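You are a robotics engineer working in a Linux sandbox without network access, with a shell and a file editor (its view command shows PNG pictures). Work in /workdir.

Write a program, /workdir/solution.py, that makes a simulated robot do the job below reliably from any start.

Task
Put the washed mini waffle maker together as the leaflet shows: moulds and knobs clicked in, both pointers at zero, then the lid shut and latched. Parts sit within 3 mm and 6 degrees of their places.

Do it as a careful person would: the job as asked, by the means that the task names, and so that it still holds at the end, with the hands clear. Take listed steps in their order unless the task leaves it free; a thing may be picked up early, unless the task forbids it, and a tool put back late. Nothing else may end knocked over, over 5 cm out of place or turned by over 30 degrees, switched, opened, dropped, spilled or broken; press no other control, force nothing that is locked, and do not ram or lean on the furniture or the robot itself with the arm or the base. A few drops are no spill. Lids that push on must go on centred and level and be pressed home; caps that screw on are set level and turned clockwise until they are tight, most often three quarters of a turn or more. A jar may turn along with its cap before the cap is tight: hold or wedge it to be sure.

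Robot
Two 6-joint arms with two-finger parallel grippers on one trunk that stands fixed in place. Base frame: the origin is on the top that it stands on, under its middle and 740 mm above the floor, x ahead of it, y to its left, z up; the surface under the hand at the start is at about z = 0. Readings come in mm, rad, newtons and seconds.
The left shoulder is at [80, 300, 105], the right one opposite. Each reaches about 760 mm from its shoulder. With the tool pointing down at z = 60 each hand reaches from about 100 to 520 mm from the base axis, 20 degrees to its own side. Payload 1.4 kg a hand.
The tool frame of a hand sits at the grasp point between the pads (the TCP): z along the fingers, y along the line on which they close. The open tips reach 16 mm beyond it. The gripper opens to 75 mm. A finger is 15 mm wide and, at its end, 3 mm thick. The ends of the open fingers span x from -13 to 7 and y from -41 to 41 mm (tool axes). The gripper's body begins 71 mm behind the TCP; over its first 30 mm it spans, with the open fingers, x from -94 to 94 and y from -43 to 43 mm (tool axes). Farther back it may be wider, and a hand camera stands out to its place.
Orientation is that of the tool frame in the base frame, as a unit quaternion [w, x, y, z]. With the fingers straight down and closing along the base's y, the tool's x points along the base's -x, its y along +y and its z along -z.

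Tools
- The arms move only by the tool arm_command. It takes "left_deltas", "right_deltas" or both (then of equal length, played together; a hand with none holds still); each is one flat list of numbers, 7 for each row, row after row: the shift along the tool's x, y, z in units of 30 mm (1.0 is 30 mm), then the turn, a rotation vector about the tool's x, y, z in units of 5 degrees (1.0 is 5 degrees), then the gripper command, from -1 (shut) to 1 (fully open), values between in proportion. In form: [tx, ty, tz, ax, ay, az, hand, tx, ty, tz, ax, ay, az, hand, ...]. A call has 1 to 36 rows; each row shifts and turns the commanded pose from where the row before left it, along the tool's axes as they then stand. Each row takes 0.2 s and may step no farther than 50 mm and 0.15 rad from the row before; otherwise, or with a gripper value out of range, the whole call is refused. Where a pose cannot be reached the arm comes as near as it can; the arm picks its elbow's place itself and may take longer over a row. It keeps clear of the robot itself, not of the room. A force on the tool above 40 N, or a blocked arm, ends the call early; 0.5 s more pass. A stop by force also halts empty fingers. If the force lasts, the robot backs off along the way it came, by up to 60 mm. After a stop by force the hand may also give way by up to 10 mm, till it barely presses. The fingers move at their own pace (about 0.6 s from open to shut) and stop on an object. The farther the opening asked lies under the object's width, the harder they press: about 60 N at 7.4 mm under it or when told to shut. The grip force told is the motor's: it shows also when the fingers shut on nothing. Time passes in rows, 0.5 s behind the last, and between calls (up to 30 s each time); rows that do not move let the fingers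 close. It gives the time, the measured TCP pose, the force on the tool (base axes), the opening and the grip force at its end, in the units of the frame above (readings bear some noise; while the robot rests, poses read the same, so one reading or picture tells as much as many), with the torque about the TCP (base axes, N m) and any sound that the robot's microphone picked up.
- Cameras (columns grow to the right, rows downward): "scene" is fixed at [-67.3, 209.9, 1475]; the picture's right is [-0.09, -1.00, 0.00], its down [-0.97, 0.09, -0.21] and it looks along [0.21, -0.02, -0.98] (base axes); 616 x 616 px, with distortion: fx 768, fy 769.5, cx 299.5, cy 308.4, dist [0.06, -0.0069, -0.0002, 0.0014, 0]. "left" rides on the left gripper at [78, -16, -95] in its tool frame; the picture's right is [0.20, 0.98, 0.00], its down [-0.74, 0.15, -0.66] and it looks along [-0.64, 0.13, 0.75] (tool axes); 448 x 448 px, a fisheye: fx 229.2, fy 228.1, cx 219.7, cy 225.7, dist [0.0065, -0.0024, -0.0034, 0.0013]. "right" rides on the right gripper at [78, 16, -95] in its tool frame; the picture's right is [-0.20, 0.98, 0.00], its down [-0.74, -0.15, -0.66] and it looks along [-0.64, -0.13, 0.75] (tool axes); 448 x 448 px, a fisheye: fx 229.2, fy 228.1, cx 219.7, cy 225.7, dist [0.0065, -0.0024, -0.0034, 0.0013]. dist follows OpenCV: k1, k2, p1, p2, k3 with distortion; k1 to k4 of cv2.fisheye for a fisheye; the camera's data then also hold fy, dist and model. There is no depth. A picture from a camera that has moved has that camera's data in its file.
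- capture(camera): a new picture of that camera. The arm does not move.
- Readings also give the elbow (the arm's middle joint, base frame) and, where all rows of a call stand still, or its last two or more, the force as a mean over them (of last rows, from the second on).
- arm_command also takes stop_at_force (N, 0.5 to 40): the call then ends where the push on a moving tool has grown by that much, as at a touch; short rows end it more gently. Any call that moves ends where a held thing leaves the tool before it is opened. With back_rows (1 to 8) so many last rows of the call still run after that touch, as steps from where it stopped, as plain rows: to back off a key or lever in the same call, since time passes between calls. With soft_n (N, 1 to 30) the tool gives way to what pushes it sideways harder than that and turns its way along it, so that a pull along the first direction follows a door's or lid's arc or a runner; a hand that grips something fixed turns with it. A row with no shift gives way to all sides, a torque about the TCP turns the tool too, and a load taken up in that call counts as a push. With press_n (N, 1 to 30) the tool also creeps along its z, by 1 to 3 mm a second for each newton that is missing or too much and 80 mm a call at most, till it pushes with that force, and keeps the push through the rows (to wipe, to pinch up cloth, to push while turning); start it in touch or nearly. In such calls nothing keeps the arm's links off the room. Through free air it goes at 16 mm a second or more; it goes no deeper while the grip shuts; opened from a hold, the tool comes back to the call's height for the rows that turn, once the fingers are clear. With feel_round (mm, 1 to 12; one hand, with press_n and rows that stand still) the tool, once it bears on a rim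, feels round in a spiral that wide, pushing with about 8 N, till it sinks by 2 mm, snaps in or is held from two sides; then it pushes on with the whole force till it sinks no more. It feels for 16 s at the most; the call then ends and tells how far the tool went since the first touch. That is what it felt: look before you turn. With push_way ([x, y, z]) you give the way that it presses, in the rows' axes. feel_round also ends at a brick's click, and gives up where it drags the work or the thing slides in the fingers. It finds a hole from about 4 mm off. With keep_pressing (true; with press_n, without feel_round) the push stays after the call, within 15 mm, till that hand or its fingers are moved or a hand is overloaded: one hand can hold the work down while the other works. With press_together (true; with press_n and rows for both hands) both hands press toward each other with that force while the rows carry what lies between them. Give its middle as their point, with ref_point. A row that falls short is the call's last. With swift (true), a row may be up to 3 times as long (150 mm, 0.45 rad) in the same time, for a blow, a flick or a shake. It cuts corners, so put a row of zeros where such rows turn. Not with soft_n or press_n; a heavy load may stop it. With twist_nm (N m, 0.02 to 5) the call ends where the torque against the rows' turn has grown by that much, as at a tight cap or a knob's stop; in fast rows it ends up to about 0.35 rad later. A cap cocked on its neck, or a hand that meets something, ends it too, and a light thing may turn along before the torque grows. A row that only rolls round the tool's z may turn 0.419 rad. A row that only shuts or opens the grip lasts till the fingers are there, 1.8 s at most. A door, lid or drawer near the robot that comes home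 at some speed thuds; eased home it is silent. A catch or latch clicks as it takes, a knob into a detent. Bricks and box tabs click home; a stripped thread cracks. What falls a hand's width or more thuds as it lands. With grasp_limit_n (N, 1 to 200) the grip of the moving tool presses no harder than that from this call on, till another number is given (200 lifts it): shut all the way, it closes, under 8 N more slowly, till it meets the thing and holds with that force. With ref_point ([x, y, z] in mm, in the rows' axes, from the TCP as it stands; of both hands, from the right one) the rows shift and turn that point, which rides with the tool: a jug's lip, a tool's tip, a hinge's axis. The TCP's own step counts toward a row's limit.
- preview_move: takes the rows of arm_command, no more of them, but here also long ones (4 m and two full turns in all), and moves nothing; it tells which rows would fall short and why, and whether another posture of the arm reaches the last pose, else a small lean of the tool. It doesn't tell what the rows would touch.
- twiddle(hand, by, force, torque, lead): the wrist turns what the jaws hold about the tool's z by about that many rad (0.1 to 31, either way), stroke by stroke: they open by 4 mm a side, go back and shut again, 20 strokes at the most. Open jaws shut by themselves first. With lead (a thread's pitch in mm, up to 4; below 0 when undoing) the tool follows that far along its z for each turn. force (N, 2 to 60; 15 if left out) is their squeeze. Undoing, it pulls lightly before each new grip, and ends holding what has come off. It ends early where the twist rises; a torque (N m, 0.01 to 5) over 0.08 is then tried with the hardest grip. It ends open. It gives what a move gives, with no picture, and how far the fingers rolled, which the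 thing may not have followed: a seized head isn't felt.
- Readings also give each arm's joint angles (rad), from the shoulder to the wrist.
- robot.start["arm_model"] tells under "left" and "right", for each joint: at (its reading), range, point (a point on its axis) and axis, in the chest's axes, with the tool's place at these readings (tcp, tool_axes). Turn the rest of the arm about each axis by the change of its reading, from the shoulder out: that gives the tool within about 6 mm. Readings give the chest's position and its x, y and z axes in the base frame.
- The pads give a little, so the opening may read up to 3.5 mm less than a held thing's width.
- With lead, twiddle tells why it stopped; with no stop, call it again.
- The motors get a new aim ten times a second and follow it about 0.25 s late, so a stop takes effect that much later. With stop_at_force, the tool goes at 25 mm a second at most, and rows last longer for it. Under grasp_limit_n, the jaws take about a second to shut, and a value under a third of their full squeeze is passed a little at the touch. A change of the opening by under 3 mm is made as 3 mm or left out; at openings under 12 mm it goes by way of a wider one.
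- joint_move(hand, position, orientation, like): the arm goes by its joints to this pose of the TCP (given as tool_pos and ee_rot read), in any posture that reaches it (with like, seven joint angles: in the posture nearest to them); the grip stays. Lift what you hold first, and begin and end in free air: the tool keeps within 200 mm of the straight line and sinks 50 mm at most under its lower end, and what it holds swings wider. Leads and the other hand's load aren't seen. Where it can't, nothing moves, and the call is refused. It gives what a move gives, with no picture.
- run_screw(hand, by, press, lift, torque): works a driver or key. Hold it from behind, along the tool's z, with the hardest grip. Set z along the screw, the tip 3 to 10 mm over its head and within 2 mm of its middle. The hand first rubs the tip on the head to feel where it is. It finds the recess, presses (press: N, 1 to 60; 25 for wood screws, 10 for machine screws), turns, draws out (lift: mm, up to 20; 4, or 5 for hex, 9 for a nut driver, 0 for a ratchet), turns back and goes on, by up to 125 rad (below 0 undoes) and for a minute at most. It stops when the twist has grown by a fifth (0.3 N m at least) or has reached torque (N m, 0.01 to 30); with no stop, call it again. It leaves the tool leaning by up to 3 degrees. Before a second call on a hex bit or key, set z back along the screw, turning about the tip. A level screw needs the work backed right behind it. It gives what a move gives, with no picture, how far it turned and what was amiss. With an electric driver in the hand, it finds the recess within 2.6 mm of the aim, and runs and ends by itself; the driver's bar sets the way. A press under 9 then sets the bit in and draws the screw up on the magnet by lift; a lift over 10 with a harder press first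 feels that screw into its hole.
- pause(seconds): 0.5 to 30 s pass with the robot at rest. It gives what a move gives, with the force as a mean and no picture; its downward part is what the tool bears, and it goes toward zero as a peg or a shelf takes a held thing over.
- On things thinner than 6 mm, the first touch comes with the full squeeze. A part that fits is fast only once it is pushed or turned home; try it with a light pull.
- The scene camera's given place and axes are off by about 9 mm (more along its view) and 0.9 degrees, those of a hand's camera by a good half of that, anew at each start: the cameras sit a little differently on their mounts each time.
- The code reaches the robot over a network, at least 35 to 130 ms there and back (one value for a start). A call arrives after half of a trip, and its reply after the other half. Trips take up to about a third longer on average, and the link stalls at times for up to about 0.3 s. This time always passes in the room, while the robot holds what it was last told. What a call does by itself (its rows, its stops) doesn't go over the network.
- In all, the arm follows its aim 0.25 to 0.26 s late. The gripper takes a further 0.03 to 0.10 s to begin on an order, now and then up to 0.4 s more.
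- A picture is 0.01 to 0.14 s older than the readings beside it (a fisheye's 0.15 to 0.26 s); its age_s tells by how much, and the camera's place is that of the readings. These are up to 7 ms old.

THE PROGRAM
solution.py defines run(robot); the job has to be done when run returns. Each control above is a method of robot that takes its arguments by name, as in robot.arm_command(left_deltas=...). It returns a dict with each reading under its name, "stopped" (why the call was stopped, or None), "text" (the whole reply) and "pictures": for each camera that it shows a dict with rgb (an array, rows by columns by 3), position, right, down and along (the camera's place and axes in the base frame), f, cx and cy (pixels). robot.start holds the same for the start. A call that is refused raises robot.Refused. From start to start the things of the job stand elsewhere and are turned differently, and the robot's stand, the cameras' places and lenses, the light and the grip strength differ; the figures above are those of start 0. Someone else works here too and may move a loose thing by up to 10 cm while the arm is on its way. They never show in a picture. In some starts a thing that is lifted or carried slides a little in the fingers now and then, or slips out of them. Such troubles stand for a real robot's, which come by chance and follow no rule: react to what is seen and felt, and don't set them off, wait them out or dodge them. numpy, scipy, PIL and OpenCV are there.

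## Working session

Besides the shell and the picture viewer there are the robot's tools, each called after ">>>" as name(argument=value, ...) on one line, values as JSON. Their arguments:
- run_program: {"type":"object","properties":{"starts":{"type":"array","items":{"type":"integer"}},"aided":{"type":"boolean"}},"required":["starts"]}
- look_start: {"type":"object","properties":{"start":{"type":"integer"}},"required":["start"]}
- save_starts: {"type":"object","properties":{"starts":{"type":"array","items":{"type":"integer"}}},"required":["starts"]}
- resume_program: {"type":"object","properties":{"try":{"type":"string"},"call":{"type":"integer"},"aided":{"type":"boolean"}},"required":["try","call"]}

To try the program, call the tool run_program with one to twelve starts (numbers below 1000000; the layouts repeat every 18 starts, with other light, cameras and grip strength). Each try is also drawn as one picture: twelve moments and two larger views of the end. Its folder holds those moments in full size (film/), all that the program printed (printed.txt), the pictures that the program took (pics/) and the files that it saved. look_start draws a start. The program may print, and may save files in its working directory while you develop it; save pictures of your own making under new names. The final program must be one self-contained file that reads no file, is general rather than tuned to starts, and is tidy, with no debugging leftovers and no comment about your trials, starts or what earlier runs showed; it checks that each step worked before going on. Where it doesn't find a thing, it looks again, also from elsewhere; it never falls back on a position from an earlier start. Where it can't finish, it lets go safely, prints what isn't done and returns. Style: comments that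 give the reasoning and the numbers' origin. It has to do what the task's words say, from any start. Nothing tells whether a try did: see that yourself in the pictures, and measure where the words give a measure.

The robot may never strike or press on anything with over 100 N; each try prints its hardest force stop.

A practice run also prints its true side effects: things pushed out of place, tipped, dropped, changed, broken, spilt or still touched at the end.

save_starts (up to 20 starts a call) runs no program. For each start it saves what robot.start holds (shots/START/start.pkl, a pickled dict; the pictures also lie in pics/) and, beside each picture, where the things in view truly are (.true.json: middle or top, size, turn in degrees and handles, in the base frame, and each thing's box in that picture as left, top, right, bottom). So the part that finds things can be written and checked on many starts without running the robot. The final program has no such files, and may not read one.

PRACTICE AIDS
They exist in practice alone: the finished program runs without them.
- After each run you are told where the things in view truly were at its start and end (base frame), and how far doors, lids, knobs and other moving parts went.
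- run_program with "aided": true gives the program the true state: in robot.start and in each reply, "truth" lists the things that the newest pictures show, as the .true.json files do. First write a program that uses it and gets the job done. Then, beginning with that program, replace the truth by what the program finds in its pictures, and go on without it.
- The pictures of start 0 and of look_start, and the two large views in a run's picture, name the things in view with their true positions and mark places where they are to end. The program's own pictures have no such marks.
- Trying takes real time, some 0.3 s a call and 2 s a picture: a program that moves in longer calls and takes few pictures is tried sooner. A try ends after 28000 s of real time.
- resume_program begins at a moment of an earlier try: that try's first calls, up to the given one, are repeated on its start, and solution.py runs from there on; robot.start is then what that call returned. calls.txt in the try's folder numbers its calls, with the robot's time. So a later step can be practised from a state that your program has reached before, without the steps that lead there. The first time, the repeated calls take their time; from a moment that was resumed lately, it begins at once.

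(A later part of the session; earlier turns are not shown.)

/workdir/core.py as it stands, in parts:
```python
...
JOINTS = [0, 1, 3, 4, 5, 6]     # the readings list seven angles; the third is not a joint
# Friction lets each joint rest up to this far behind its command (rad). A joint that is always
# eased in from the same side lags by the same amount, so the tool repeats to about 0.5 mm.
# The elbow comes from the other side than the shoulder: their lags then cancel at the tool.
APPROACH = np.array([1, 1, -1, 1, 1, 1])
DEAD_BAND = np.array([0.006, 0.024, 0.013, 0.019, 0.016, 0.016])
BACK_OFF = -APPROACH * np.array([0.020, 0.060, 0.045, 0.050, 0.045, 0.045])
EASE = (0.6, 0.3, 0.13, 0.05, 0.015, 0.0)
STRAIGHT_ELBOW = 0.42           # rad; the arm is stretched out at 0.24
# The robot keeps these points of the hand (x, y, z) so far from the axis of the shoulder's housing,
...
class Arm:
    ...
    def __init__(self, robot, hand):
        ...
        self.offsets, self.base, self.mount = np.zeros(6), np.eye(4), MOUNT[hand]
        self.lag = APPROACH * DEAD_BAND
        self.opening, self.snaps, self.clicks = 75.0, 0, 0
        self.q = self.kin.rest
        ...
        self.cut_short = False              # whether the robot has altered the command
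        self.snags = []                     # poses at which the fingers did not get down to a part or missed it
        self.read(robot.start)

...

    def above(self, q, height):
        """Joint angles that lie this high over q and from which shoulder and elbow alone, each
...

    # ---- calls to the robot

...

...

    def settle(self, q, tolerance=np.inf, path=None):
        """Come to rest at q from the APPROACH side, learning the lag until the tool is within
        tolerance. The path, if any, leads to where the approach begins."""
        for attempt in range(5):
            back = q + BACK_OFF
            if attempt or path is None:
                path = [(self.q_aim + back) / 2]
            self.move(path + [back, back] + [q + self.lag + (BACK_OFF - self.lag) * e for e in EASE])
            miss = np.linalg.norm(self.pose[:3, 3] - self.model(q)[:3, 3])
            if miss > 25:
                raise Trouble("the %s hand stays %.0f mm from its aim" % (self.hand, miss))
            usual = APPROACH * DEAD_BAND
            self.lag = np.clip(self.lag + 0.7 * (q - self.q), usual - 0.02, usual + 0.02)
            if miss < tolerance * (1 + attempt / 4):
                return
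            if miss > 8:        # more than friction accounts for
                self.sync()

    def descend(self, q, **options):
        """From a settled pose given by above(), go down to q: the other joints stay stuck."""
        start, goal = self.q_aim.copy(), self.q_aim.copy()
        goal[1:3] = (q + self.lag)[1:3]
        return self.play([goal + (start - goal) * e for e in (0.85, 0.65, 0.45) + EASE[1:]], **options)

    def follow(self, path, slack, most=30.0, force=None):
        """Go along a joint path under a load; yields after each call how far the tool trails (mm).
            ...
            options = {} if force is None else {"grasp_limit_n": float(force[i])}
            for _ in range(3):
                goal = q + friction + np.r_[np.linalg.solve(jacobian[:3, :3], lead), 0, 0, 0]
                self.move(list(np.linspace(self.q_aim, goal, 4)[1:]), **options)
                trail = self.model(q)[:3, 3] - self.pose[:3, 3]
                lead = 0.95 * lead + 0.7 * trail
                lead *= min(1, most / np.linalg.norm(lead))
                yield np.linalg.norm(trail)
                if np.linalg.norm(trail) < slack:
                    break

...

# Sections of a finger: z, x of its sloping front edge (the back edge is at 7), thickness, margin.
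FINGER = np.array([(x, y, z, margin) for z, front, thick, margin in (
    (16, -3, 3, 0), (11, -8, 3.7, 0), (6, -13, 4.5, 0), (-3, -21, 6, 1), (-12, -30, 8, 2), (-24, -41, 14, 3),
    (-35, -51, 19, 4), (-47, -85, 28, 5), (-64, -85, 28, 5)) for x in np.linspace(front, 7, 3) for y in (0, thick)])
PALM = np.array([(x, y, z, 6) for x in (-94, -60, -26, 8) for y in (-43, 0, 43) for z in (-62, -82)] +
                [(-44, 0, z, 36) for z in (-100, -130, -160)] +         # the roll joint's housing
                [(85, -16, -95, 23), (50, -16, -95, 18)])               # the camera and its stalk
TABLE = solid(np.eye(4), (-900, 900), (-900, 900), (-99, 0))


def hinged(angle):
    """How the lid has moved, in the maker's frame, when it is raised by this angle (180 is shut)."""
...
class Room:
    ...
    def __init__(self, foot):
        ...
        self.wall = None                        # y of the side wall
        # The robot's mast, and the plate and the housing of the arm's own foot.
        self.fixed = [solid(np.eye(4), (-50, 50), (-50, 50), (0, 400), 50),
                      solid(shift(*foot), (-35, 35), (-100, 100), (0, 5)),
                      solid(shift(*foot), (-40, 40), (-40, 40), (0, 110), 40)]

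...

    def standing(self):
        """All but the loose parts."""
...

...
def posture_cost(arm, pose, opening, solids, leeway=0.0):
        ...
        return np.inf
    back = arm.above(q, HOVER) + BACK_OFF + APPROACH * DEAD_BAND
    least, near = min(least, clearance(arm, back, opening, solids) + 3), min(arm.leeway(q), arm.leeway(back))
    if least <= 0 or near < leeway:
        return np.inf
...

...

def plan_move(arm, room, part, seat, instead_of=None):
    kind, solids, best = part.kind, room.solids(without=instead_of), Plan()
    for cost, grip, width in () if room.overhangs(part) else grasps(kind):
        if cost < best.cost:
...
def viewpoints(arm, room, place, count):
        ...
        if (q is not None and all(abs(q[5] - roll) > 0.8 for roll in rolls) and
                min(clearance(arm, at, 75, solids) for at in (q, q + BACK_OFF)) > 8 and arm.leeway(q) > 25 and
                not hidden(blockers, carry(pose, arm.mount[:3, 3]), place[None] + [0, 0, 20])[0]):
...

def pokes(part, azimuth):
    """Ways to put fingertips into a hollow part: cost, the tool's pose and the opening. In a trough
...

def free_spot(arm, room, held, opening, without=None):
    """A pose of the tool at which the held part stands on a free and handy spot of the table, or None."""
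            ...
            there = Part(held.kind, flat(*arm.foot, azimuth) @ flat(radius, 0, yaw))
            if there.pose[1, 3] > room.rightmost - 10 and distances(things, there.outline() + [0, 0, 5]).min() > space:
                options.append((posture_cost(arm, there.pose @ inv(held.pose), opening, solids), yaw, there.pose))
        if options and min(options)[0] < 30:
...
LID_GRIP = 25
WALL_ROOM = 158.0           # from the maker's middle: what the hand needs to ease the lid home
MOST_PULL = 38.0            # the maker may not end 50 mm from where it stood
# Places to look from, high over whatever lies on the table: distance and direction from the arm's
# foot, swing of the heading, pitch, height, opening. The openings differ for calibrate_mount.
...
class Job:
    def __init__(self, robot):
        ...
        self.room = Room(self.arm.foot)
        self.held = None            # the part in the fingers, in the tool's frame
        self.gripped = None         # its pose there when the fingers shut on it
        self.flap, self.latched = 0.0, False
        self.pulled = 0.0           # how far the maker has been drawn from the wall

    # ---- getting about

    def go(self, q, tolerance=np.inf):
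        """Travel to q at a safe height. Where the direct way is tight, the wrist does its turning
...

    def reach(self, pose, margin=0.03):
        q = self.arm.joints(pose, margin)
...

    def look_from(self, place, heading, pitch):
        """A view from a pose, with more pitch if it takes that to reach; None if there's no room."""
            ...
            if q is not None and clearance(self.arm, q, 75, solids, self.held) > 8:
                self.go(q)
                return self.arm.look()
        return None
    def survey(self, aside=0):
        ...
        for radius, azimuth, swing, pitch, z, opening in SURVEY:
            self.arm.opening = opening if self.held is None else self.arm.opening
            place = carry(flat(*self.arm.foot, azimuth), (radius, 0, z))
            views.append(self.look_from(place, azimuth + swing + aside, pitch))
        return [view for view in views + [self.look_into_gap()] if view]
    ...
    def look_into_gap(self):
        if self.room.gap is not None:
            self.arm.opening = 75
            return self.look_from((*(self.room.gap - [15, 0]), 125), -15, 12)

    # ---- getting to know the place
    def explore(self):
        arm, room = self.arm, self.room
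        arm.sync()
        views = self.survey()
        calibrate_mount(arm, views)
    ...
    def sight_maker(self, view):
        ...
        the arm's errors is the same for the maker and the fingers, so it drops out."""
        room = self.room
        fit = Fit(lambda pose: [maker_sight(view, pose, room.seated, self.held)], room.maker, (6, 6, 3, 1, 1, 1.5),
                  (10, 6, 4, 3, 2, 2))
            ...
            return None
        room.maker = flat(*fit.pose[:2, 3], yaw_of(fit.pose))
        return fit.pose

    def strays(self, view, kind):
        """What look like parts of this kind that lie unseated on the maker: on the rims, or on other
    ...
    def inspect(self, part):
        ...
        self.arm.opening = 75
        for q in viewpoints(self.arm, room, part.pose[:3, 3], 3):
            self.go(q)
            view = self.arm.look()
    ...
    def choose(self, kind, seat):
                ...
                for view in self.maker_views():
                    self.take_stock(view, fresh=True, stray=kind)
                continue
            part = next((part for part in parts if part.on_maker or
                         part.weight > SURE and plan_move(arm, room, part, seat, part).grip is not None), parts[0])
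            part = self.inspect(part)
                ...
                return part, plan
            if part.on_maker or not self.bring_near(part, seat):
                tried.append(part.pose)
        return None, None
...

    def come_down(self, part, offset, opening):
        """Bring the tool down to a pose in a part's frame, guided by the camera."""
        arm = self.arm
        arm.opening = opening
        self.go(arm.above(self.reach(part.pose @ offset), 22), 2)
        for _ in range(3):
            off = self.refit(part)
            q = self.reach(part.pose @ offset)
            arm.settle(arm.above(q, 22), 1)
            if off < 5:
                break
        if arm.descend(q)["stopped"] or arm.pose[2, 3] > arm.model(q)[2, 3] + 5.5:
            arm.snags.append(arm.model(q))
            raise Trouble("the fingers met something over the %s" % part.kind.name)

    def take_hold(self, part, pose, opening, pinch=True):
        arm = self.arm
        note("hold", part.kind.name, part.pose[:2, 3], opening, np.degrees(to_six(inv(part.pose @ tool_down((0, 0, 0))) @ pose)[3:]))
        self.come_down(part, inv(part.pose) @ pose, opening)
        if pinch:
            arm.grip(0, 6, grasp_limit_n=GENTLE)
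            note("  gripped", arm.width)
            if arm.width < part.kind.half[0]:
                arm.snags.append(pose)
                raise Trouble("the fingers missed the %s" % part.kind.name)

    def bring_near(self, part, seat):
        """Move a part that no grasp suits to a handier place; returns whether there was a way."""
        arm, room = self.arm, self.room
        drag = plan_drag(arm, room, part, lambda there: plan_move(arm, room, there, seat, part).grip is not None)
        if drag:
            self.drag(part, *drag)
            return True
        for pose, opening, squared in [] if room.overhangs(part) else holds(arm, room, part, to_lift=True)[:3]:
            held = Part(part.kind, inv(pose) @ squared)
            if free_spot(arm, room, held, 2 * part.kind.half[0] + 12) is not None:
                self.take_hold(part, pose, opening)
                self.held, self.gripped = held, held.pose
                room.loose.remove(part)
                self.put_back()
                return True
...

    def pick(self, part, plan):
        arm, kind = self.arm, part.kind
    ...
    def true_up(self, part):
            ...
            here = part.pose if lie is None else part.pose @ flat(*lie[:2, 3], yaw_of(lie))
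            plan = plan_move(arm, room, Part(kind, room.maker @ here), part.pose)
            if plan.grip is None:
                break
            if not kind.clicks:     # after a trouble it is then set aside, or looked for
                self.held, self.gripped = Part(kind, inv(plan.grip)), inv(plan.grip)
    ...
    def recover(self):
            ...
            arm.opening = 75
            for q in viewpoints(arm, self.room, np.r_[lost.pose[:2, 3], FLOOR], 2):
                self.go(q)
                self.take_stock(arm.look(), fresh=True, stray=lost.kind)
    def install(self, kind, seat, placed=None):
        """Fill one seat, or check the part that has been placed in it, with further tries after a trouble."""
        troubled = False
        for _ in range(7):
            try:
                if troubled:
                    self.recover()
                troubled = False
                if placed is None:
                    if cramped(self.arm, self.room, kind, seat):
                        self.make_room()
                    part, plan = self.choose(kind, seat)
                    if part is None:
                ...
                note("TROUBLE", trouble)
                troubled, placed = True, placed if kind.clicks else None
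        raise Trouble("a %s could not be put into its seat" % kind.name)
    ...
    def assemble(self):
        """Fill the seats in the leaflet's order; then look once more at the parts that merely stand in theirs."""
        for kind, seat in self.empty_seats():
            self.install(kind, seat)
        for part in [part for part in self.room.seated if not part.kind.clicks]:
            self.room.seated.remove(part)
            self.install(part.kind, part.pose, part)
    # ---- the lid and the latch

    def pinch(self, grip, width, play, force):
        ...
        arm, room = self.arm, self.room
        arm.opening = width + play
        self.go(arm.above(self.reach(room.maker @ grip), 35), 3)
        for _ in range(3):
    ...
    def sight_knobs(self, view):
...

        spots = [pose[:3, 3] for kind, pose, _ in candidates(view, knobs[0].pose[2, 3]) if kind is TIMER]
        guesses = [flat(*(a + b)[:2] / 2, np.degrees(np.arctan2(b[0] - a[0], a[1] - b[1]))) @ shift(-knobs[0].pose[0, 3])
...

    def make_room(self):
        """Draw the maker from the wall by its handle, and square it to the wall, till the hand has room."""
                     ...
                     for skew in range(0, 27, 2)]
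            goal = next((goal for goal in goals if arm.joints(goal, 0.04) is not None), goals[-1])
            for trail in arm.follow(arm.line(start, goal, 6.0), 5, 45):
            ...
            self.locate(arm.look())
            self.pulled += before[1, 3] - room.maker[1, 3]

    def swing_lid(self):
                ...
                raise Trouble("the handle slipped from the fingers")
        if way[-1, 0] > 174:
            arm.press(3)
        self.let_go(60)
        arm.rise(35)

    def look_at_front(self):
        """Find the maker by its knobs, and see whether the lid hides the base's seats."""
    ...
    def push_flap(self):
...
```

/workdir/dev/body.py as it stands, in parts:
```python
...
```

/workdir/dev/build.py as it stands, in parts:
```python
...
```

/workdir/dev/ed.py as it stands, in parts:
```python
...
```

```bash
cd /workdir && cat > dev/t97.py <<'E'
from t43 import *
for n in range(18):
    M,P=layout(n); p=min(P,key=lambda p:p.pose[1,3]); ys=sorted(p.pose[1,3] for p in P); print(n,p.kind.name[:4],p.pose[:2,3].round(),np.round(ys[1:3]),'yaw %.0f'%yaw_of(M),end='; ')
E
python dev/t97.py; echo; grep -n "maker\|TROUBLE" runs/041_start92/notes.txt | tail -12 | cut -c1-150; cat runs/041_start92/printed.txt | tail -8; grep -h "hold\|drag\|left" runs/041_start*/notes.txt | cut -c1-110 | head -70
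```

```text
0 moul [418.   4.] [10. 13.] yaw -2; 1 moul [ 591. -110.] [-83. -66.] yaw 8; 2 moul [384. -99.] [-92. -44.] yaw 9; 3 moul [334.   1.] [ 2. 11.] yaw -3; 4 moul [ 272. -102.] [-100.  -99.] yaw 3; 5 moul [ 340. -102.] [-98. -82.] yaw 3; 6 moul [415.   8.] [10. 63.] yaw -2; 7 moul [418. -96.] [-96. -82.] yaw 9; 8 moul [580. -10.] [-3.  1.] yaw 6; 9 moul [288.   5.] [19. 28.] yaw -2; 10 moul [ 583. -114.] [-102.  -80.] yaw 2; 11 moul [333.   4.] [ 7. 14.] yaw -2; 12 moul [344.  -1.] [17. 18.] yaw 13; 13 moul [419. -96.] [-90. -86.] yaw 2; 14 moul [421.   0.] [4. 9.] yaw 0; 15 moul [409.   3.] [3. 8.] yaw 6; 16 moul [ 337. -101.] [-99. -50.] yaw -2; 17 moul [ 170. -112.] [-96. -95.] yaw 5; 
345:711 p172   maker 0.43 213 [ 2.5 -0.4 -2.4  0.1  0.  -0.1] [0.7 0.4 0.4]
347:715 p174   maker 0.46 228 [ 2.4 -0.6 -2.9  0.1  0.  -0.4] [0.7 0.4 0.4]
349:719 p176   maker 0.45 223 [ 2.6 -0.2 -2.   0.1 -0.1 -0.2] [0.7 0.4 0.4]
351:723 p178   maker 0.46 221 [ 2.4 -0.2 -2.2  0.3 -0.1 -0.3] [0.7 0.4 0.4]
352:726 p179 TROUBLE the heat knob does not come to rest over its seat
359:745 p182   maker 0.47 231 [ 2.3 -0.7 -2.8  0.1  0.  -0.3] [0.7 0.4 0.4]
361:749 p184   maker 0.46 224 [ 2.  -0.9 -2.4  0.3 -0.  -0.3] [0.7 0.4 0.4]
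363:753 p186   maker 0.48 229 [ 2.5 -0.4 -2.1  0.2 -0.1 -0.3] [0.7 0.4 0.4]
365:757 p188   maker 0.47 228 [ 2.3 -0.5 -2.3  0.2 -0.1 -0.2] [0.7 0.4 0.4]
367:761 p190   maker 0.48 232 [ 2.3 -0.5 -2.2  0.2 -0.  -0.4] [0.7 0.4 0.4]
369:765 p192   maker 0.44 213 [ 2.  -0.2 -2.6  0.2 -0.1 -0.2] [0.7 0.4 0.4]
370:768 p193 TROUBLE the heat knob does not come to rest over its seat
Trying again: the heat knob does not come to rest over its seat
Trying again: the heat knob does not come to rest over its seat
Trying again: the heat knob does not come to rest over its seat
Trying again: the heat knob does not come to rest over its seat
Trying again: the heat knob does not come to rest over its seat
Stopped: a heat knob could not be put into its seat
undone ['heat knob (1) not seated', 'timer knob (1) not seated', 'lid not shut', 'lid not latched']
real 1862 cpu 180 pics 194
2 p-1   TEXT arm_command left joints allow a turn about the tool's z of: [2.094, -2.094]
104 p26   STOP stopped in row 1 (left hand): the force on the tool passed its limit at 40 N (the readings are 
104 p26   TEXT arm_command stopped in row 1 (left hand): the force on the tool passed its limit at 40 N (the r
212 p43 drag [-114.7    7.7    0. ]
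212 p43 hold mould [636.5 103.2] 0 [ 17.5 -35.1 138.8]
221 p44   TEXT arm_command left hand out of reach, approached as far as the arm can: row 2 (row 2: the arm can
228 p45 drag [-114.7    8.1    0. ]
228 p45 hold mould [635.8 101.3] 0 [  -4.4   61.8 -160.9]
233 p46   left 115.00 14.27 [-7.2  4.8  1.1]
234 p46   left 77.99 -0.60 [ 7.3 -2.6  2.3]
235 p46   left 24.93 -1.62 [ 7.2 -1.3  1.1]
236 p46   left 0.66 -2.27 [ 8.  -2.2  1.7]
280 p65 drag [-114.7    8.4    0. ]
280 p65 hold mould [631.9 100.8] 0 [  -2.2   63.1 -164.5]
286 p66   left 115.00 14.48 [-3.5  2.9  1.4]
287 p66   left 73.05 -0.24 [ 7.4 -2.7  1.5]
288 p66   left 18.87 -1.45 [ 6.9 -2.5  2. ]
289 p66   left 0.52 -1.73 [ 7.2 -2.1  1.7]
303 p70 drag [-114.6    9.3    0. ]
303 p70 hold mould [620.9  99.7] 0 [ 24.2 -23.1  90.4]
313 p71   left 115.00 14.67 [-11.6   4.8   0. ]
314 p71   left 77.75 14.41 [ 8.3 -2.3  3.5]
315 p71   left 16.38 13.84 [ 7.  -2.   3.1]
316 p71   left 1.29 13.39 [ 7.7 -1.6  4.3]
462 p102 drag [-37.8  13.1   0. ]
462 p102 hold corner cup [380.2 188.9] 0 [ 0.  -0.  49.1]
467 p103   left 40.00 9.21 [-5.2  3.6 -1.5]
468 p103   left 13.72 2.78 [ 7.1 -2.4  4.2]
469 p103   left 0.32 2.95 [ 7.4 -1.3  3.6]
654 p131   STOP stopped (left hand): the force on the tool passed its limit at 40 N (the readings are from aft
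2 p-1   TEXT arm_command left joints allow a turn about the tool's z of: [2.094, -2.094]
233 p47   STOP stopped in row 22 (left hand): the held thing left the tool; the commanded pose is now the meas
233 p47   TEXT arm_command stopped in row 22 (left hand): the held thing left the tool; the commanded pose is 
233 p47 TROUBLE the left arm was stopped: stopped in row 22 (left hand): the held thing left the tool; the com
242 p50 drag [-124.1   64.7    0. ]
242 p50 hold mould [605.5  15.6] 0 [ 11.3 -34.8  34.9]
247 p51   left 140.00 15.50 [-10.9   6.3  -0.2]
248 p51   left 104.07 15.34 [ 9.4 -3.6  4. ]
249 p51   left 46.26 14.54 [ 7.  -3.   3.8]
250 p51   left 0.53 13.87 [ 6.4 -1.9  3.6]
2 p-1   TEXT arm_command left joints allow a turn about the tool's z of: [2.094, -2.094]
139 p31   STOP stopped in row 6 (left hand): the held thing left the tool; the commanded pose is now the measu
139 p31   TEXT arm_command stopped in row 6 (left hand): the held thing left the tool; the commanded pose is n
139 p31 TROUBLE the left arm was stopped: stopped in row 6 (left hand): the held thing left the tool; the comm
221 p46 drag [-12.4 -38.    0. ]
221 p46 hold mould [417.3 183.8] 0 [ 0.   0.  96.6]
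225 p47   left 40.00 13.19 [-6.7  3.3  0.3]
226 p47   left 15.62 12.88 [-3.5  5.9  6.1]
227 p47   left -0.14 12.88 [-5.4  6.4  5.4]
256 p52 drag [-146.   77.    0.]
256 p52 hold mould [629.7  -0.3] 0 [ -0.7 -55.2 169.9]
261 p53   left 165.00 14.70 [-9.2  7.5 -0.1]
262 p53   left 128.53 13.66 [ 8.1 -4.3  4.2]
263 p53   left 72.13 12.47 [ 6.9 -3.3  3.3]
264 p53   left 14.64 11.58 [ 6.7 -3.6  3.3]
265 p53   left 2.60 11.03 [ 6.4 -2.2  3.4]
318 p63 drag [-10.1 -38.7   0. ]
318 p63 hold drip trough [275.1 243.8] 0 [ 0.  -0.  88.7]
322 p64   left 40.00 10.62 [-2.8  2.4 -0.5]
323 p64   left 10.74 3.16 [-1.4  4.8  5.9]
324 p64   left -0.26 3.25 [-1.1  4.9  4.8]
413 p86 drag [ 58.5 -28.3   0. ]
413 p86 hold corner cup [176.8 308.9] 36 [ -1.4   5.9 -34.2]
424 p88 drag [61.2 22.   0. ]
424 p88 hold corner cup [176.5 309.9] 36 [ 2.6  5.6 40.2]
425 p88   TEXT arm_command left hand out of reach, approached as far as the arm can: row 16 (row 16: the arm w
434 p89   left 65.00 11.30 [-3.1  2.3 -0.2]
435 p89   left 36.83 7.51 [-7.  -2.8  4.3]
436 p89   left 23.67 17.66 [-16.4  -4.7   5.6]
437 p89   left 23.59 29.18 [-19.4  -7.3   4.2]
```

```bash
cd /workdir && cat > /tmp/e.py <<'E'
import sys; sys.path.insert(0,'/workdir/dev')
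from ed import *
# ---- A: near mode
between('20_arm','# Friction lets each joint','EASE =','''# Friction lets each joint rest up to this far behind its command (rad). A joint that is always
# eased in from the same side lags by the same amount, so the tool repeats to about 0.5 mm.
DEAD_BAND = np.array([0.006, 0.024, 0.013, 0.019, 0.016, 0.016])
BACK_OFF = np.array([0.020, 0.060, 0.045, 0.050, 0.045, 0.045])     # where the easing begins
''')
sub('20_arm',
'STRAIGHT_ELBOW = 0.42 ','NEAR = 165.0                # this close to the foot, the shoulder hardly lifts the tool any more\nSTRAIGHT_ELBOW = 0.42 ',
'        self.lag = APPROACH * DEAD_BAND\n','        self.sag = np.zeros(6)              # what the joints lag by beyond DEAD_BAND\n',
'self.snags = []                     # poses at which the fingers did not get down to a part or missed it','self.snags = []                     # poses that have been tried in vain',
)
between('20_arm','    def above(self','    # ---- calls to the robot','''    def lifters(self, q):
        """The two joints that lower the tool onto q: shoulder and elbow, or elbow and wrist near the foot."""
        return [2, 3] if np.linalg.norm(self.kin.forward(q)[:2, 3] - self.foot) < NEAR else [1, 2]

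    def sides(self, q):
        """The way that each joint turns as it is eased in to q. The lifters turn against each other."""
        sides = np.ones(6)
        sides[self.lifters(q)[1]] = -1
        return sides

    def backed(self, q):
        return q - self.sides(q) * BACK_OFF

    def above(self, q, height):
        """Joint angles that lie this high over q and from which the lifters alone bring the tool
        straight down to q."""
        joints = self.lifters(q)
        for _ in range(4):
            pose, jacobian = self.kin.forward(q + self.offsets, True)
            first, second = (pose[:2, 3] - self.foot) @ jacobian[:2, joints]
            step = np.zeros(6)
            step[joints] = -1, np.clip(first / second, 0, 0.6 if joints[0] == 1 else 2)
            q = q + step * height / 4 / (jacobian[2] @ step)
        return q

''')
between('20_arm','    def settle(self','    def follow(self','''    def settle(self, q, tolerance=np.inf, path=None):
        """Come to rest at q from its sides, learning the sag until the tool is within tolerance.
        The path, if any, leads to where the easing begins."""
        back = self.backed(q)
        for attempt in range(5):
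            if attempt or path is None:
                path = [(self.q_aim + back) / 2]
            goal = q + self.sag + self.sides(q) * DEAD_BAND
            self.move(path + [back, back] + [goal + (back - goal) * e for e in EASE])
            miss = np.linalg.norm(self.pose[:3, 3] - self.model(q)[:3, 3])
            if miss > 25:
                raise Trouble("the %s hand stays %.0f mm from its aim" % (self.hand, miss))
            self.sag = np.clip(self.sag + 0.7 * (q - self.q), -0.02, 0.02)
            if miss < tolerance * (1 + attempt / 4):
                return
            if miss > 8:        # more than friction accounts for
                self.sync()

    def descend(self, q):
        """From a settled pose given by above(), go down to q: the other joints stay stuck."""
        start, goal, joints = self.q_aim.copy(), self.q_aim.copy(), self.lifters(q)
        goal[joints] = (q + self.sag + self.sides(q) * DEAD_BAND)[joints]
        return self.play([goal + (start - goal) * e for e in (0.85, 0.65, 0.45) + EASE[1:]])

''')
sub('20_arm','goal = q + friction + np.r_','goal = q + self.sag + friction + np.r_')
sub('70_plan','''    back = arm.above(q, HOVER) + BACK_OFF + APPROACH * DEAD_BAND
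''','''    back = arm.above(q, HOVER) - arm.sides(q) * (BACK_OFF - DEAD_BAND)
''','if least <= 0 or near < leeway:','if least <= 0 or near < leeway or arm.kin.room(back) < 0.05:',
'for at in (q, q + BACK_OFF))','for at in (q, arm.backed(q)))')
# ---- D: denser finger
between('60_room','# Sections of a finger','PALM =','''# Sections of a finger: z, x of its sloping front edge (the back edge is at 7), thickness, margin.
SECTIONS = np.array([(-64, -85, 28, 5), (-47, -85, 28, 5), (-35, -51, 19, 4), (-24, -41, 14, 3), (-12, -30, 8, 2),
                     (-3, -21, 6, 1), (6, -13, 4.5, 0), (16, -3, 3, 0)])
FINGER = np.array([(x, y, z, margin) for z in np.r_[16:-30:-5, -35, -41, -47, -64]
                   for front, thick, margin in [[np.interp(z, SECTIONS[:, 0], column) for column in SECTIONS.T[1:]]]
                   for x in np.linspace(front, 7, int((7 - front) / (8 + 2 * margin)) + 2) for y in (0, thick)])
''')
# ---- go
between('80_job','    def go(self','    def reach(self','''    def go(self, q, tolerance=np.inf, opening=None):
        """Travel to q at a safe height; the fingers take the opening once they are up there. Where the
        direct way is tight, the wrist does its turning at a hub in front of the foot."""
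        arm, solids = self.arm, self.room.solids()
        height = CRUISE + 35 * bool(self.room.lid)      # the shut lid stands 101 mm high
        up, down = arm.column(arm.q, height), arm.column(arm.backed(q), height)
        if opening not in (None, arm.opening) and self.held is None:
            if len(up) > 1:
                arm.move(up[1:])
            arm.opening, up = opening, up[-1:]
        hub = arm.joints(tool_down((*(arm.foot + [280, -60]), CRUISE + 20), -12, 10))
        hubs = [np.r_[hub[:4], end[4:]] for end in (up[-1], down[-1])]
        best = (-np.inf, None)
        for stations in ([], hubs[:1], hubs[1:], hubs, [hub]):
            path = arm.across([up[-1], *stations, down[-1]], height)
            free = [clearance(arm, at, max(arm.opening, arm.width), solids, self.held) for at in [up[-1]] + path]
            best = max(best, (min(free), path), key=lambda option: option[0])
            if min(free) >= min(10, free[0] - 0.5, free[-1] - 0.5):
                best = (min(free), path)
                break
        if best[0] < 0: note("  tight way", best[0], free[0], free[-1])
        if best[0] < min(free[0], 0) - 12:      # twice the margins
            raise Trouble("the hand has no free way to (%.0f, %.0f, %.0f)" % tuple(arm.model(q)[:3, 3]))
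        arm.settle(q, tolerance, up[1:] + best[1] + down[-2::-1])

''')
sub('80_job','''    def look_from(self, place, heading, pitch):''','''    def look_from(self, place, heading, pitch, opening=75):''',
'''                self.go(q)
                return self.arm.look()''','''                self.go(q, opening=opening)
                return self.arm.look()''',
'''            self.arm.opening = opening if self.held is None else self.arm.opening
''','','azimuth + swing + aside, pitch))','azimuth + swing + aside, pitch, opening))',
'''            self.arm.opening = 75
            return self.look_from''','''            return self.look_from''',
'''        self.arm.opening = 75
        for q in viewpoints(self.arm, room, part.pose[:3, 3], 3):
            self.go(q)''','''        for q in viewpoints(self.arm, room, part.pose[:3, 3], 3):
            self.go(q, opening=75)''',
'''                arm.opening = 75
                self.go(q)
            view''','''                self.go(q, opening=75)
            view''',
'''            arm.opening = 75
            for q in viewpoints(arm, self.room, np.r_[lost.pose[:2, 3], FLOOR], 2):
                self.go(q)''','''            for q in viewpoints(arm, self.room, np.r_[lost.pose[:2, 3], FLOOR], 2):
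                self.go(q, opening=75)''')
sub('85_lid','''        arm.opening = width + play
        self.go(arm.above(self.reach(room.maker @ grip), 35), 3)''','''        self.go(arm.above(self.reach(room.maker @ grip), 35), 3, width + play)''',
'''        arm, room = self.arm, self.room
        arm.opening = 75
        for place, heading in''','''        room = self.room
        for place, heading in''',
'''        arm.opening = 0
        self.go(arm.above(self.reach(room.maker @ first), 35), 3)''','''        self.go(arm.above(self.reach(room.maker @ first), 35), 3, 0)''',
'''        self.arm.opening = 75
        self.go(self.reach(tool_down((*(self.arm.foot + [250, -130]), 150), -25, 15)))''','''        self.go(self.reach(tool_down((*(self.arm.foot + [250, -130]), 150), -25, 15)), opening=75)''')
E
python /tmp/e.py && grep -n "opening = \|\.lag\|APPROACH\|descend" src/*.py
```

```text
src/20_arm.py:218:        self.opening = opening
src/20_arm.py:275:    def descend(self, q):
src/70_plan.py:138:        opening = 2 * kind.half[0] / np.cos(np.radians(askew)) + 24 * abs(np.tan(np.radians(askew))) + 12
src/80_job.py:273:        arm.opening = opening
src/80_job.py:281:        if arm.descend(q)["stopped"] or arm.pose[2, 3] > arm.model(q)[2, 3] + 5.5:
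src/80_job.py:397:            arm.descend(q)
src/80_job.py:498:        arm.descend(arm.above(q, 10))
src/85_lid.py:14:        if arm.descend(q)["stopped"]:
src/85_lid.py:132:        arm.descend(q)
```

```bash
cd /workdir && cat > /tmp/e.py <<'E'
import sys; sys.path.insert(0,'/workdir/dev')
from ed import *
sub('70_plan','''def plan_move(arm, room, part, seat, instead_of=None):
    kind, solids, best = part.kind, room.solids(without=instead_of), Plan()
''','''def plan_move(arm, room, part, seat, instead_of=None, squeeze=0.0):
    """The best plan for a part and a seat. With squeeze (mm) the hand may use up that much of its margins."""
    kind, solids, best = part.kind, room.solids(without=instead_of), Plan()
    solids[:, 12:15] -= squeeze
''')
between('70_plan','def pokes(part','def free_spot(','''class Hold:
    """A way to get hold of a part on the table: the tool's pose, the opening that it comes with, and
    the width that the fingers then shut on (None if they don't). The pads may square the part to a new pose."""

    def __init__(self, cost, pose, opening, width, squared):
        self.cost, self.pose, self.opening, self.width, self.squared = cost, pose, opening, width, squared


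def pokes(mould, azimuth):
    """Ways to put the shut fingertips into a mould's hollow. Leaning far, they tend to ride up over its rim."""
    for (x, y), lean, roll in itertools.product([(0, 0)] + CORNERS, range(-36, 55, 6), (0, 45, -45, 90, -90)):
        tip = tool_down(carry(mould.pose, (10 * x, 10 * y, 10)), azimuth, lean)
        yield Hold(abs(lean) + 15 * abs(x), tip @ spin(z=roll) @ inv(TIP), 0, None, mould.pose)


def dips(part, azimuth):
    """Ways to dip one finger 7 mm into a trough or a cup. Opened by 20, the fingers then pinch its wall.
    Opened wider, the one finger only hooks it, but reaches up to 30 mm nearer to the foot."""
    kind = part.kind
    for lean, swing, roll in itertools.product(range(-36, 37, 6), (0, 30, -30), range(-105, 106, 15)):
        turn = tool_down((0, 0, 0), azimuth + swing - yaw_of(part.pose), lean) @ spin(z=roll)
        along_wall = abs(turn[2, 1]) < 0.2 and (kind.round or abs(turn[0, 1]) > 0.95)
        for side, opening in itertools.product((1, -1), (20, 36, 60)[not along_wall:]):
            finger = (FINGERTIP + [0, opening / 2, 0]) * [1, side, 1]
            inner, outer = carry(turn, finger), carry(turn, finger * [1, -1, 1])
            tips = inner[inner[:, 2] < inner[:, 2].min() + 7]
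            middle, play = (tips.max(0) + tips.min(0)) / 2, kind.half - 1.2 - np.ptp(tips, axis=0)[:2] / 2
            for end in () if play.min() < 0.5 + kind.round else (0,) if kind.round else (0, 1, -1):
                place = [0, end * (play[1] - 2), kind.height - 3.5] - middle
                if distances(part.solid()[None], carry(part.pose, outer + place)).min() > 4:
                    yield Hold(abs(lean) + abs(swing) / 10 + 15 * abs(end) + 2 * opening - 20,
                               part.pose @ shift(*place) @ turn, opening, 0 if opening == 20 else None, part.pose)


def pinches(part):
    """Ways to pinch a small part from outside. A trough may be pinched askew and off its middle, as
    long as the pads, 24 mm wide, stay short of its end: on a corner they would squeeze it out."""
    kind = part.kind
    spots = ([(0, heading, 0) for heading in range(0, 360, 15)] if kind.round else
             [(side * (20 - abs(askew) / 2), heading, askew)
              for side, heading, askew in itertools.product((0, 1, -1), (90, 270), range(-32, 33, 8))])
    for (y, heading, askew), pitch, tilt in itertools.product(spots, range(-36, 43, 6), (0, 10, -10)):
        opening = 2 * kind.half[0] / np.cos(np.radians(askew)) + 24 * abs(np.tan(np.radians(askew))) + 12
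        higher = max(opening / 2 * abs(np.sin(np.radians(tilt))) - 3, -1.5)     # for the lower finger's sake
        spot = part.pose @ shift(0, y) @ spin(z=askew)
        yield Hold(abs(pitch) + 2 * abs(askew) + 2 * abs(tilt) + abs(y) / 3,
                   spot @ shift(z=higher) @ spin(z=heading) @ spin(x=tilt) @ grasp(0, pitch),
                   opening, 2 * kind.half[0], spot @ shift(0, -y))


def holds(arm, room, part, to_lift=False):
    """The best ways to get hold of a part that no grasp suits. Since it needn't fit a seat, the hand
    may lean far, but the maker must not hide the part from the camera."""
    azimuth, options = polar(arm, part.pose[:3, 3])[1], [] if part.kind is MOULD else list(pinches(part))
    if not to_lift and part.kind.period != 360:
        options += (pokes if part.kind is MOULD else dips)(part, azimuth)
    solids, blockers, good = room.solids(without=part), np.array(room.maker_solids()), []
    rim = part.outline() + [0, 0, part.kind.height]
    for hold in sorted(options, key=lambda hold: hold.cost):
        if len(good) >= 25 and hold.cost > good[0].cost:
            break
        unseen = hidden(blockers, carry(hold.pose, arm.mount[:3, 3]) + [0, 0, 22], rim).mean()
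        hold.cost += np.inf if unseen > 0.5 else 80 * unseen + posture_cost(arm, hold.pose, hold.opening, solids)
        good = sorted(good + [hold] * int(hold.cost < np.inf), key=lambda hold: hold.cost)
    return good[:25]


def plan_drag(arm, room, part, good):
    """The shortest way to slide a part to where good(part) holds: the hold and the shift; or None.
    A part that is hemmed in close to the foot is drawn just a little way out, where there are more
    ways to take it."""
    others, things, ways = room.solids(without=part), room.things(without=part), holds(arm, room, part)
    radius, azimuth = polar(arm, part.pose[:3, 3])
    rim = part.outline() + [0, 0, part.kind.height / 2]
    now = min(distances(things, rim).min(), 4) - 0.5
    swings = sorted(range(-165, 181, 15), key=abs)
    whole = [(length, swing, False) for length in range(40, 241, 25) for swing in swings]
    short = [(length, swing, True) for length in (45, 35, 25) for swing in swings[:7] if radius < 125]
    for length, swing, any_place in whole + short:
        heading = np.radians(azimuth + swing + 180 * (radius > 300))
        way = length * np.array([np.cos(heading), np.sin(heading), 0])
        shares = np.linspace(0, 1, length // 15 + 1)[1:]
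        x, y, _ = part.pose[:3, 3] + way
        if (not (any_place or 160 < polar(arm, np.array([x, y]))[0] < 500) or y < room.rightmost - 10 or
                distances(things, rim + way).min() < 12 or
                min(distances(things, rim + way * share).min() for share in shares) < now or
                part.kind.round and room.in_the_way(Part(part.kind, shift(*way) @ part.pose))):
            continue
        for hold in ways:
            if all(posture_cost(arm, shift(*way * share) @ hold.pose, hold.opening, others) < np.inf for share in shares):
                if any_place or good(Part(part.kind, shift(*way) @ hold.squared)):
                    return hold, way
                break
    return None


''')
sub('70_plan','''            if there.pose[1, 3] > room.rightmost - 10 and distances(things, there.outline() + [0, 0, 5]).min() > space:
''','''            if (there.pose[1, 3] > room.rightmost - 10 and not room.in_the_way(there) and
                    distances(things, there.outline() + [0, 0, 5]).min() > space):
''')
sub('60_room','''TABLE = solid(np.eye(4), (-900, 900), (-900, 900), (-99, 0))
''','''TABLE = solid(np.eye(4), (-900, 900), (-900, 900), (-99, 0))
WALL_ROOM = 158.0           # from the maker's middle: what the hand needs to ease the lid home
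MOST_PULL = 38.0            # the maker may not end 50 mm from where it stood
''','''        # The robot's mast, and the plate and the housing of the arm's own foot.
        self.fixed = [solid(np.eye(4), (-50, 50), (-50, 50), (0, 400), 50),
''','''        self.pulled = 0.0                       # how far the maker has been drawn from it
        # The robot's mast, the right arm at rest, and the plate and the housing of the left arm's foot.
        self.fixed = [solid(np.eye(4), (-50, 50), (-50, 50), (0, 400), 50),
                      solid(shift(y=-foot[1]), (0, 500), (-60, 60), (90, 450)),
''','''    def standing(self):''','''    def pull(self):
        """How far the maker may yet be drawn from the wall, to give the hand room."""
        length = min(WALL_ROOM - (self.wall - self.maker[1, 3]), MOST_PULL - self.pulled)
        return length * (length > 5)

    def drawn(self, share=1.0):
        """The maker's pose after this share of the pull, which also squares it to the wall."""
        return shift(y=-share * self.pull()) @ self.maker @ spin(z=-share * max(yaw_of(self.maker), 0) * (self.pull() > 0))

    def in_the_way(self, part):
        """Whether the pull would bring the lid or its handle so near to a part that no finger fits between."""
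        solids, rim = np.array(self.maker_solids()), part.outline() + [0, 0, 25]
        now, *later = (distances(solids, carry(self.maker @ inv(self.drawn(share)), rim)).min() for share in (0, 0.5, 1))
        return not part.on_maker and min(later) < min(now - 3, 18)

    def standing(self):''')
sub('80_job','''WALL_ROOM = 158.0           # from the maker's middle: what the hand needs to ease the lid home
MOST_PULL = 38.0            # the maker may not end 50 mm from where it stood
''','','''        self.pulled = 0.0           # how far the maker has been drawn from the wall
''','')
between('80_job','''        room = self.room
        fit = Fit(lambda pose: [maker_sight(view, pose, room.seated''','''        room.maker = flat(*fit.pose[:2, 3], yaw_of(fit.pose))
        return fit.pose

    def strays''','''        room = self.room

        def fit_from(guess):
            return Fit(lambda pose: [maker_sight(view, pose, room.seated, self.held)], guess, (6, 6, 3, 1, 1, 1.5),
                       (10, 6, 4, 3, 2, 2))

        # In poor light a true fit finds 0.4 of the marks; one that has caught on the wrong rims, up to as many.
        fit = fit_from(room.maker)
        if 0.3 < fit.share < 0.5:
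            fit = max([fit] + [fit_from(room.maker @ shift(*carry(spin(z=turn), (12, 0, 0)))) for turn in range(0, 360, 60)],
                      key=lambda fit: fit.count)
        note("  maker", fit.share, fit.count, to_six(inv(room.maker) @ fit.pose) * [1, 1, 1, 57, 57, 57], fit.error[:3])
        if fit.share < 0.38 or fit.count < 30:
            return None
''')
sub('80_job','''                    self.take_stock(view, fresh=True, stray=kind)
                continue
''','''                    self.take_stock(view, fresh=True, stray=kind)
                tried, arm.snags = [], []
                continue
''','''            if part.on_maker or not self.bring_near(part, seat):
''','''            if part.on_maker or not self.move_aside(
                    part, lambda there: plan_move(arm, room, there, seat, part).grip is not None):
''')
between('80_job','    def come_down(','    def pick(','''    def come_down(self, part, offset, opening):
        """Bring the tool down to a pose in a part's frame, guided by the camera."""
        arm = self.arm
        try:
            self.go(arm.above(self.reach(part.pose @ offset), 22), 2, opening)
            for _ in range(3):
                off = self.refit(part)
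                q = self.reach(part.pose @ offset)
                arm.settle(arm.above(q, 22), 1)
                if off < 5:
                    break
            # Shut fingers are only to get into a mould's hollow, where they may land on its studs.
            stopped = arm.descend(q)["stopped"]
            note("  came down", (arm.pose - arm.model(q))[:3, 3], arm.lifters(q))
            if stopped or arm.pose[2, 3] > arm.model(q)[2, 3] + (5.5 if opening else 10):
                raise Trouble("the fingers met something over the %s" % part.kind.name)
        except Trouble:
            arm.snags += [part.pose @ offset] * (not part.on_maker)
            raise

    def take_hold(self, part, hold):
        arm = self.arm
        note("hold", part.kind.name, part.pose[:2, 3], hold.opening, hold.width, "lean", np.degrees(np.arccos(-hold.pose[2, 2])), "cost", hold.cost)
        self.come_down(part, inv(part.pose) @ hold.pose, hold.opening)
        arm.snags.append(arm.pose)      # should the part stay where it is, another hold is tried next
        if hold.width is not None:
            arm.grip(0, 6, grasp_limit_n=GENTLE)
            note("  gripped", arm.width)
            if arm.width < hold.width / 2:
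                raise Trouble("the fingers missed the %s" % part.kind.name)

    def move_aside(self, part, good):
        """Slide a part to where good(part) holds, or else lift it to a free spot; returns whether there was a way."""
        arm, room = self.arm, self.room
        drag = plan_drag(arm, room, part, good)
        if drag:
            self.drag(part, *drag)
            return True
        for hold in [] if room.overhangs(part) else holds(arm, room, part, to_lift=True)[:3]:
            held = Part(part.kind, inv(hold.pose) @ hold.squared)
            if free_spot(arm, room, held, hold.width + 12) is not None:
                self.take_hold(part, hold)
                self.held, self.gripped = held, held.pose
                room.loose.remove(part)
                self.put_back()
                return True
        return False

    def drag(self, part, hold, way):
        """Slide a part over the table. In a mould the fingers bear down; a small part would tip or
        wedge on a finger under that push, so the hand keeps its height instead."""
        arm = self.arm
        note("drag", way)
        self.take_hold(part, hold)
        start, length = arm.pose @ TIP, np.linalg.norm(way)
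        if part.kind is MOULD:
            for _ in range(8):
                left = length - (arm.pose @ TIP - start)[:3, 3] @ way / length
                note("  left", left, carry(arm.pose, TIP[:3, 3])[2] - part.pose[2, 3], arm.force)
                if left < 5 or arm.press(3, way * min(left, 60) / length, int(min(left, 60) / 6) + 2)["stopped"]:
                    break
        else:
            for trail in arm.follow(arm.line(arm.pose, shift(*way) @ arm.pose, 8.0), 6, 15):
                note("  slid", trail, (arm.pose @ TIP - start)[:3, 3], arm.force, arm.width)
                if trail > 20:
                    break
        part.pose = shift(*(arm.pose @ TIP - start)[:2, 3]) @ part.pose
        if hold.width is not None:
            if (arm.pose @ TIP - start)[2, 3] > 2:
                arm.press(2, rows=3)
            arm.grip(hold.opening)
        arm.rise(25)

''')
sub('80_job','''            plan = plan_move(arm, room, Part(kind, room.maker @ here), part.pose)
            if plan.grip is None:
                break
''','''            plans = (plan_move(arm, room, Part(kind, room.maker @ here), part.pose, squeeze=squeeze) for squeeze in (0, 2, 4))
            plan = next((plan for plan in plans if plan.grip is not None), None)
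            if plan is None:
                break
''','''        troubled = False
        for _ in range(7):
            try:
                if troubled:
                    self.recover()
                troubled = False
                if placed is None:
                    if cramped(self.arm, self.room, kind, seat):
''','''        troubled, self.arm.snags = False, []
        for _ in range(10):
            try:
                if troubled:
                    self.recover()
                troubled = False
                if placed is None:
                    if cramped(self.arm, self.room, kind, seat):
                        self.clear_way()
''','troubled, placed = True, placed if kind.clicks else None','troubled, placed = True, placed if self.held is None else None',
'''        """Fill the seats in the leaflet's order; then look once more at the parts that merely stand in theirs."""''',
'''        """Fill the seats in the leaflet's order. Then look over the parts that merely stand in theirs, till
        the fingers have had nothing to correct and so can't have upset any."""''',
'''        for part in [part for part in self.room.seated if not part.kind.clicks]:
            self.room.seated.remove(part)
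            self.install(part.kind, part.pose, part)
''','''        for _ in range(3):
            releases = self.releases
            for part in [part for part in self.room.seated if not part.kind.clicks]:
                self.room.seated.remove(part)
                self.install(part.kind, part.pose, part)
            if self.releases == releases:
                break

''','''        self.held = None
        self.arm.rise(25)
''','''        self.held, self.releases = None, self.releases + 1
        self.arm.rise(25)
''','''        self.flap, self.latched = 0.0, False
''','''        self.releases = 0           # how often the fingers have let go of a part
        self.flap, self.latched = 0.0, False
''')
between('85_lid','''        spots = [pose[:3, 3] for kind''','''        room.maker = flat(*fit.pose[:2, 3], yaw_of(fit.pose))
        return fit.pose

    def make_room''','''        # One knob, which may be all that the fingers leave in view, confirms the maker where it was.
        fit = Fit(sights, room.maker, (6, 6, 1.5, 0.3, 0.3, 1.5), (6, 4, 3, 2, 2))
        note("  knobs", fit.share, fit.count, to_six(inv(room.maker) @ fit.pose) * [1, 1, 1, 57, 57, 57])
        if fit.share < 0.6 or fit.count < 20:
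            spots = [pose[:3, 3] for kind, pose, _ in candidates(view, knobs[0].pose[2, 3]) if kind is TIMER]
            guesses = [flat(*(a + b)[:2] / 2, np.degrees(np.arctan2(b[0] - a[0], a[1] - b[1]))) @ shift(-knobs[0].pose[0, 3])
                       for a, b in itertools.permutations(spots, 2) if a[1] > b[1] and abs(np.linalg.norm(a - b) - span) < 6]
            fit = max((Fit(sights, guess, (6, 6, 1.5, 0.3, 0.3, 4), (6, 4, 3, 2, 2)) for guess in guesses + [room.maker]),
                      key=lambda fit: fit.count)
            note("  knobs", fit.share, fit.count, len(guesses), to_six(inv(room.maker) @ fit.pose) * [1, 1, 1, 57, 57, 57])
            if fit.share < 0.5 or fit.count < 35:
                return None
''')
between('85_lid','    def make_room(','''            goal = next((goal for goal in goals''','''    def clear_way(self):
        """Move aside the loose parts that the pull on the maker would hem in."""
        room = self.room
        for _ in range(6):
            part = next((part for part in room.loose if part.weight > SURE and room.in_the_way(part)), None)
            if part is None:
                return
            part = self.inspect(part)
            if part and room.in_the_way(part) and not self.move_aside(part, lambda there: True):
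                return

    def make_room(self):
        """Draw the maker from the wall by its handle, and square it to the wall, till the hand has room."""
        arm, room = self.arm, self.room
        for _ in range(2):
            if not room.pull():
                return
            self.pinch(handle_grasp(*plan_lid(arm, room)[0]), 42, 18, 2 * LID_GRIP)
            start, before = arm.pose, room.maker
            # The wrist gives way by some 6 mm before the maker follows.
            goals = [shift(y=-6) @ room.drawn() @ handle_grasp(0, 4, skew) for skew in range(0, 27, 2)]
''')
sub('85_lid','self.pulled += before','room.pulled += before','''        if way[-1, 0] > 174:
            arm.press(3)
        self.let_go(60)
''','''        if way[-1, 0] > 174:
            arm.press(5, rows=8)
            arm.grip(60)
        else:
            self.let_go(60)
''','''                    self.make_room()
                    self.swing_lid()''','''                    if plan_lid(self.arm, room)[-1, 0] < 178:
                        self.make_room()
                    self.swing_lid()''')
E
python /tmp/e.py && python dev/build.py && python dev/lint.py && sed -i 's/^Part.peak=1.0; Arm.snags=\[\]/Part.peak=1.0; Arm.snags=[]; Arm.sag=np.zeros(6); Room.pulled=0.0; Job.releases=0/' dev/h.py && cat > dev/t81.py <<'E'
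from t43 import *
import time
def work(n):
    arm,room=setup(n); out='%d: '%n; t0=time.time()
    room.wall=room.maker[1,3]+WALL; room.fixed=room.fixed[:4]; room.add_wall(room.wall,0); room.add_leaflets(room.maker[0,3]+150,100,-120)
    room.loose=[p for p in room.loose if p.kind is not MOULD]; room.seated=[Part(k,s) for k,s in SEATS[:8]]
    def aside(p,good):
        nonlocal out
        d=plan_drag(arm,room,p,good); r=polar(arm,p.pose[:3,3])[0]; kind=p.kind
        if d is None:
            H=[] if room.overhangs(p) else holds(arm,room,p,True)
            s=H and free_spot(arm,room,Part(kind,inv(H[0].pose)@H[0].squared),38)
            if H and s is not None: out+='%s r%.0f LIFT c%.0f; '%(kind.name[:4],r,H[0].cost); p.pose=s@inv(H[0].pose)@H[0].squared
            else: out+='%s r%.0f NONE; '%(kind.name[:4],r); return False
        else: h=d[0]; out+='%s r%.0f drag %.0f op %.0f w %s lean %.0f c%.0f; '%(kind.name[:4],r,np.linalg.norm(d[1]),h.opening,h.width,np.degrees(np.arccos(-h.pose[2,2])),h.cost); p.pose=shift(*d[1])@h.squared
        return True
    for kind,seat in SEATS[8:]:
        if cramped(arm,room,kind,seat):
            out+='CRAMPED(%s) '%kind.name[:4]
            for p in [p for p in room.loose if room.in_the_way(p)]: out+='way '; aside(p,lambda t:True)
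            L=room.pull(); room.maker=room.drawn(); room.pulled+=L
        handle=room.maker@shift(y=-295); tried=[]; done=False
        for _ in range(6):
            parts=sorted((p for p in room.loose if p.kind is kind and p not in tried),key=lambda p:(gap(p.pose,handle)>70,abs(polar(arm,p.pose[:3,3])[0]-330)))
            if not parts: out+='(no %s) '%kind.name[:4]; done=True; break
            p=next((p for p in parts if plan_move(arm,room,p,seat,p).grip is not None),parts[0])
            pl=plan_move(arm,room,p,seat,p)
            if pl.grip is not None: room.loose.remove(p); room.seated.append(Part(kind,pl.goal)); done=True; break
            if not aside(p,lambda t: plan_move(arm,room,t,seat,p).grip is not None): tried.append(p)
        if not done: out+='FAIL '; break
    return out+' t%.0f'%(time.time()-t0)
WALL=125
if __name__=='__main__':
    for o in mp.Pool(2).map(work,[int(a) for a in sys.argv[1:]] or range(18),1): print(o)
E
timeout 570 python dev/t81.py
```

```text
undefined set() set() unused set() set() {'reply'}
0: drip r97 drag 65 op 34 w 22 lean 36 c61; CRAMPED(corn) way heat r269 drag 40 op 39 w 27.0 lean 0 c2; (no time)  t16
1: CRAMPED(corn) (no time)  t11
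2: drip r110 drag 65 op 20 w 0 lean 12 c75; (no time)  t18
3: drip r118 drag 65 op 34 w 22 lean 24 c39; CRAMPED(corn) corn r334 NONE; (no corn) (no time)  t13
4: CRAMPED(corn) (no time)  t11
5: corn r400 drag 40 op 38 w 26 lean 0 c29; (no time)  t14
6: drip r87 drag 90 op 60 w None lean 6 c175; CRAMPED(corn) (no time)  t33
7: (no time)  t12
8: CRAMPED(corn) (no time)  t12
9: drip r98 drag 115 op 36 w None lean 0 c118; CRAMPED(corn) (no time)  t28
10: drip r110 drag 65 op 34 w 22 lean 31 c73; (no time)  t18
11: CRAMPED(corn) way corn r333 drag 40 op 38 w 26 lean 0 c20; (no time)  t12
12: drip r100 drag 65 op 20 w 0 lean 6 c82; CRAMPED(corn) (no time)  t18
13: (no time)  t13
14: CRAMPED(corn) (no time)  t16
15: CRAMPED(corn) (no corn) heat r107 drag 65 op 39 w 27.0 lean 16 c71;  t14
16: (no time)  t13
17: (no time)  t12
```

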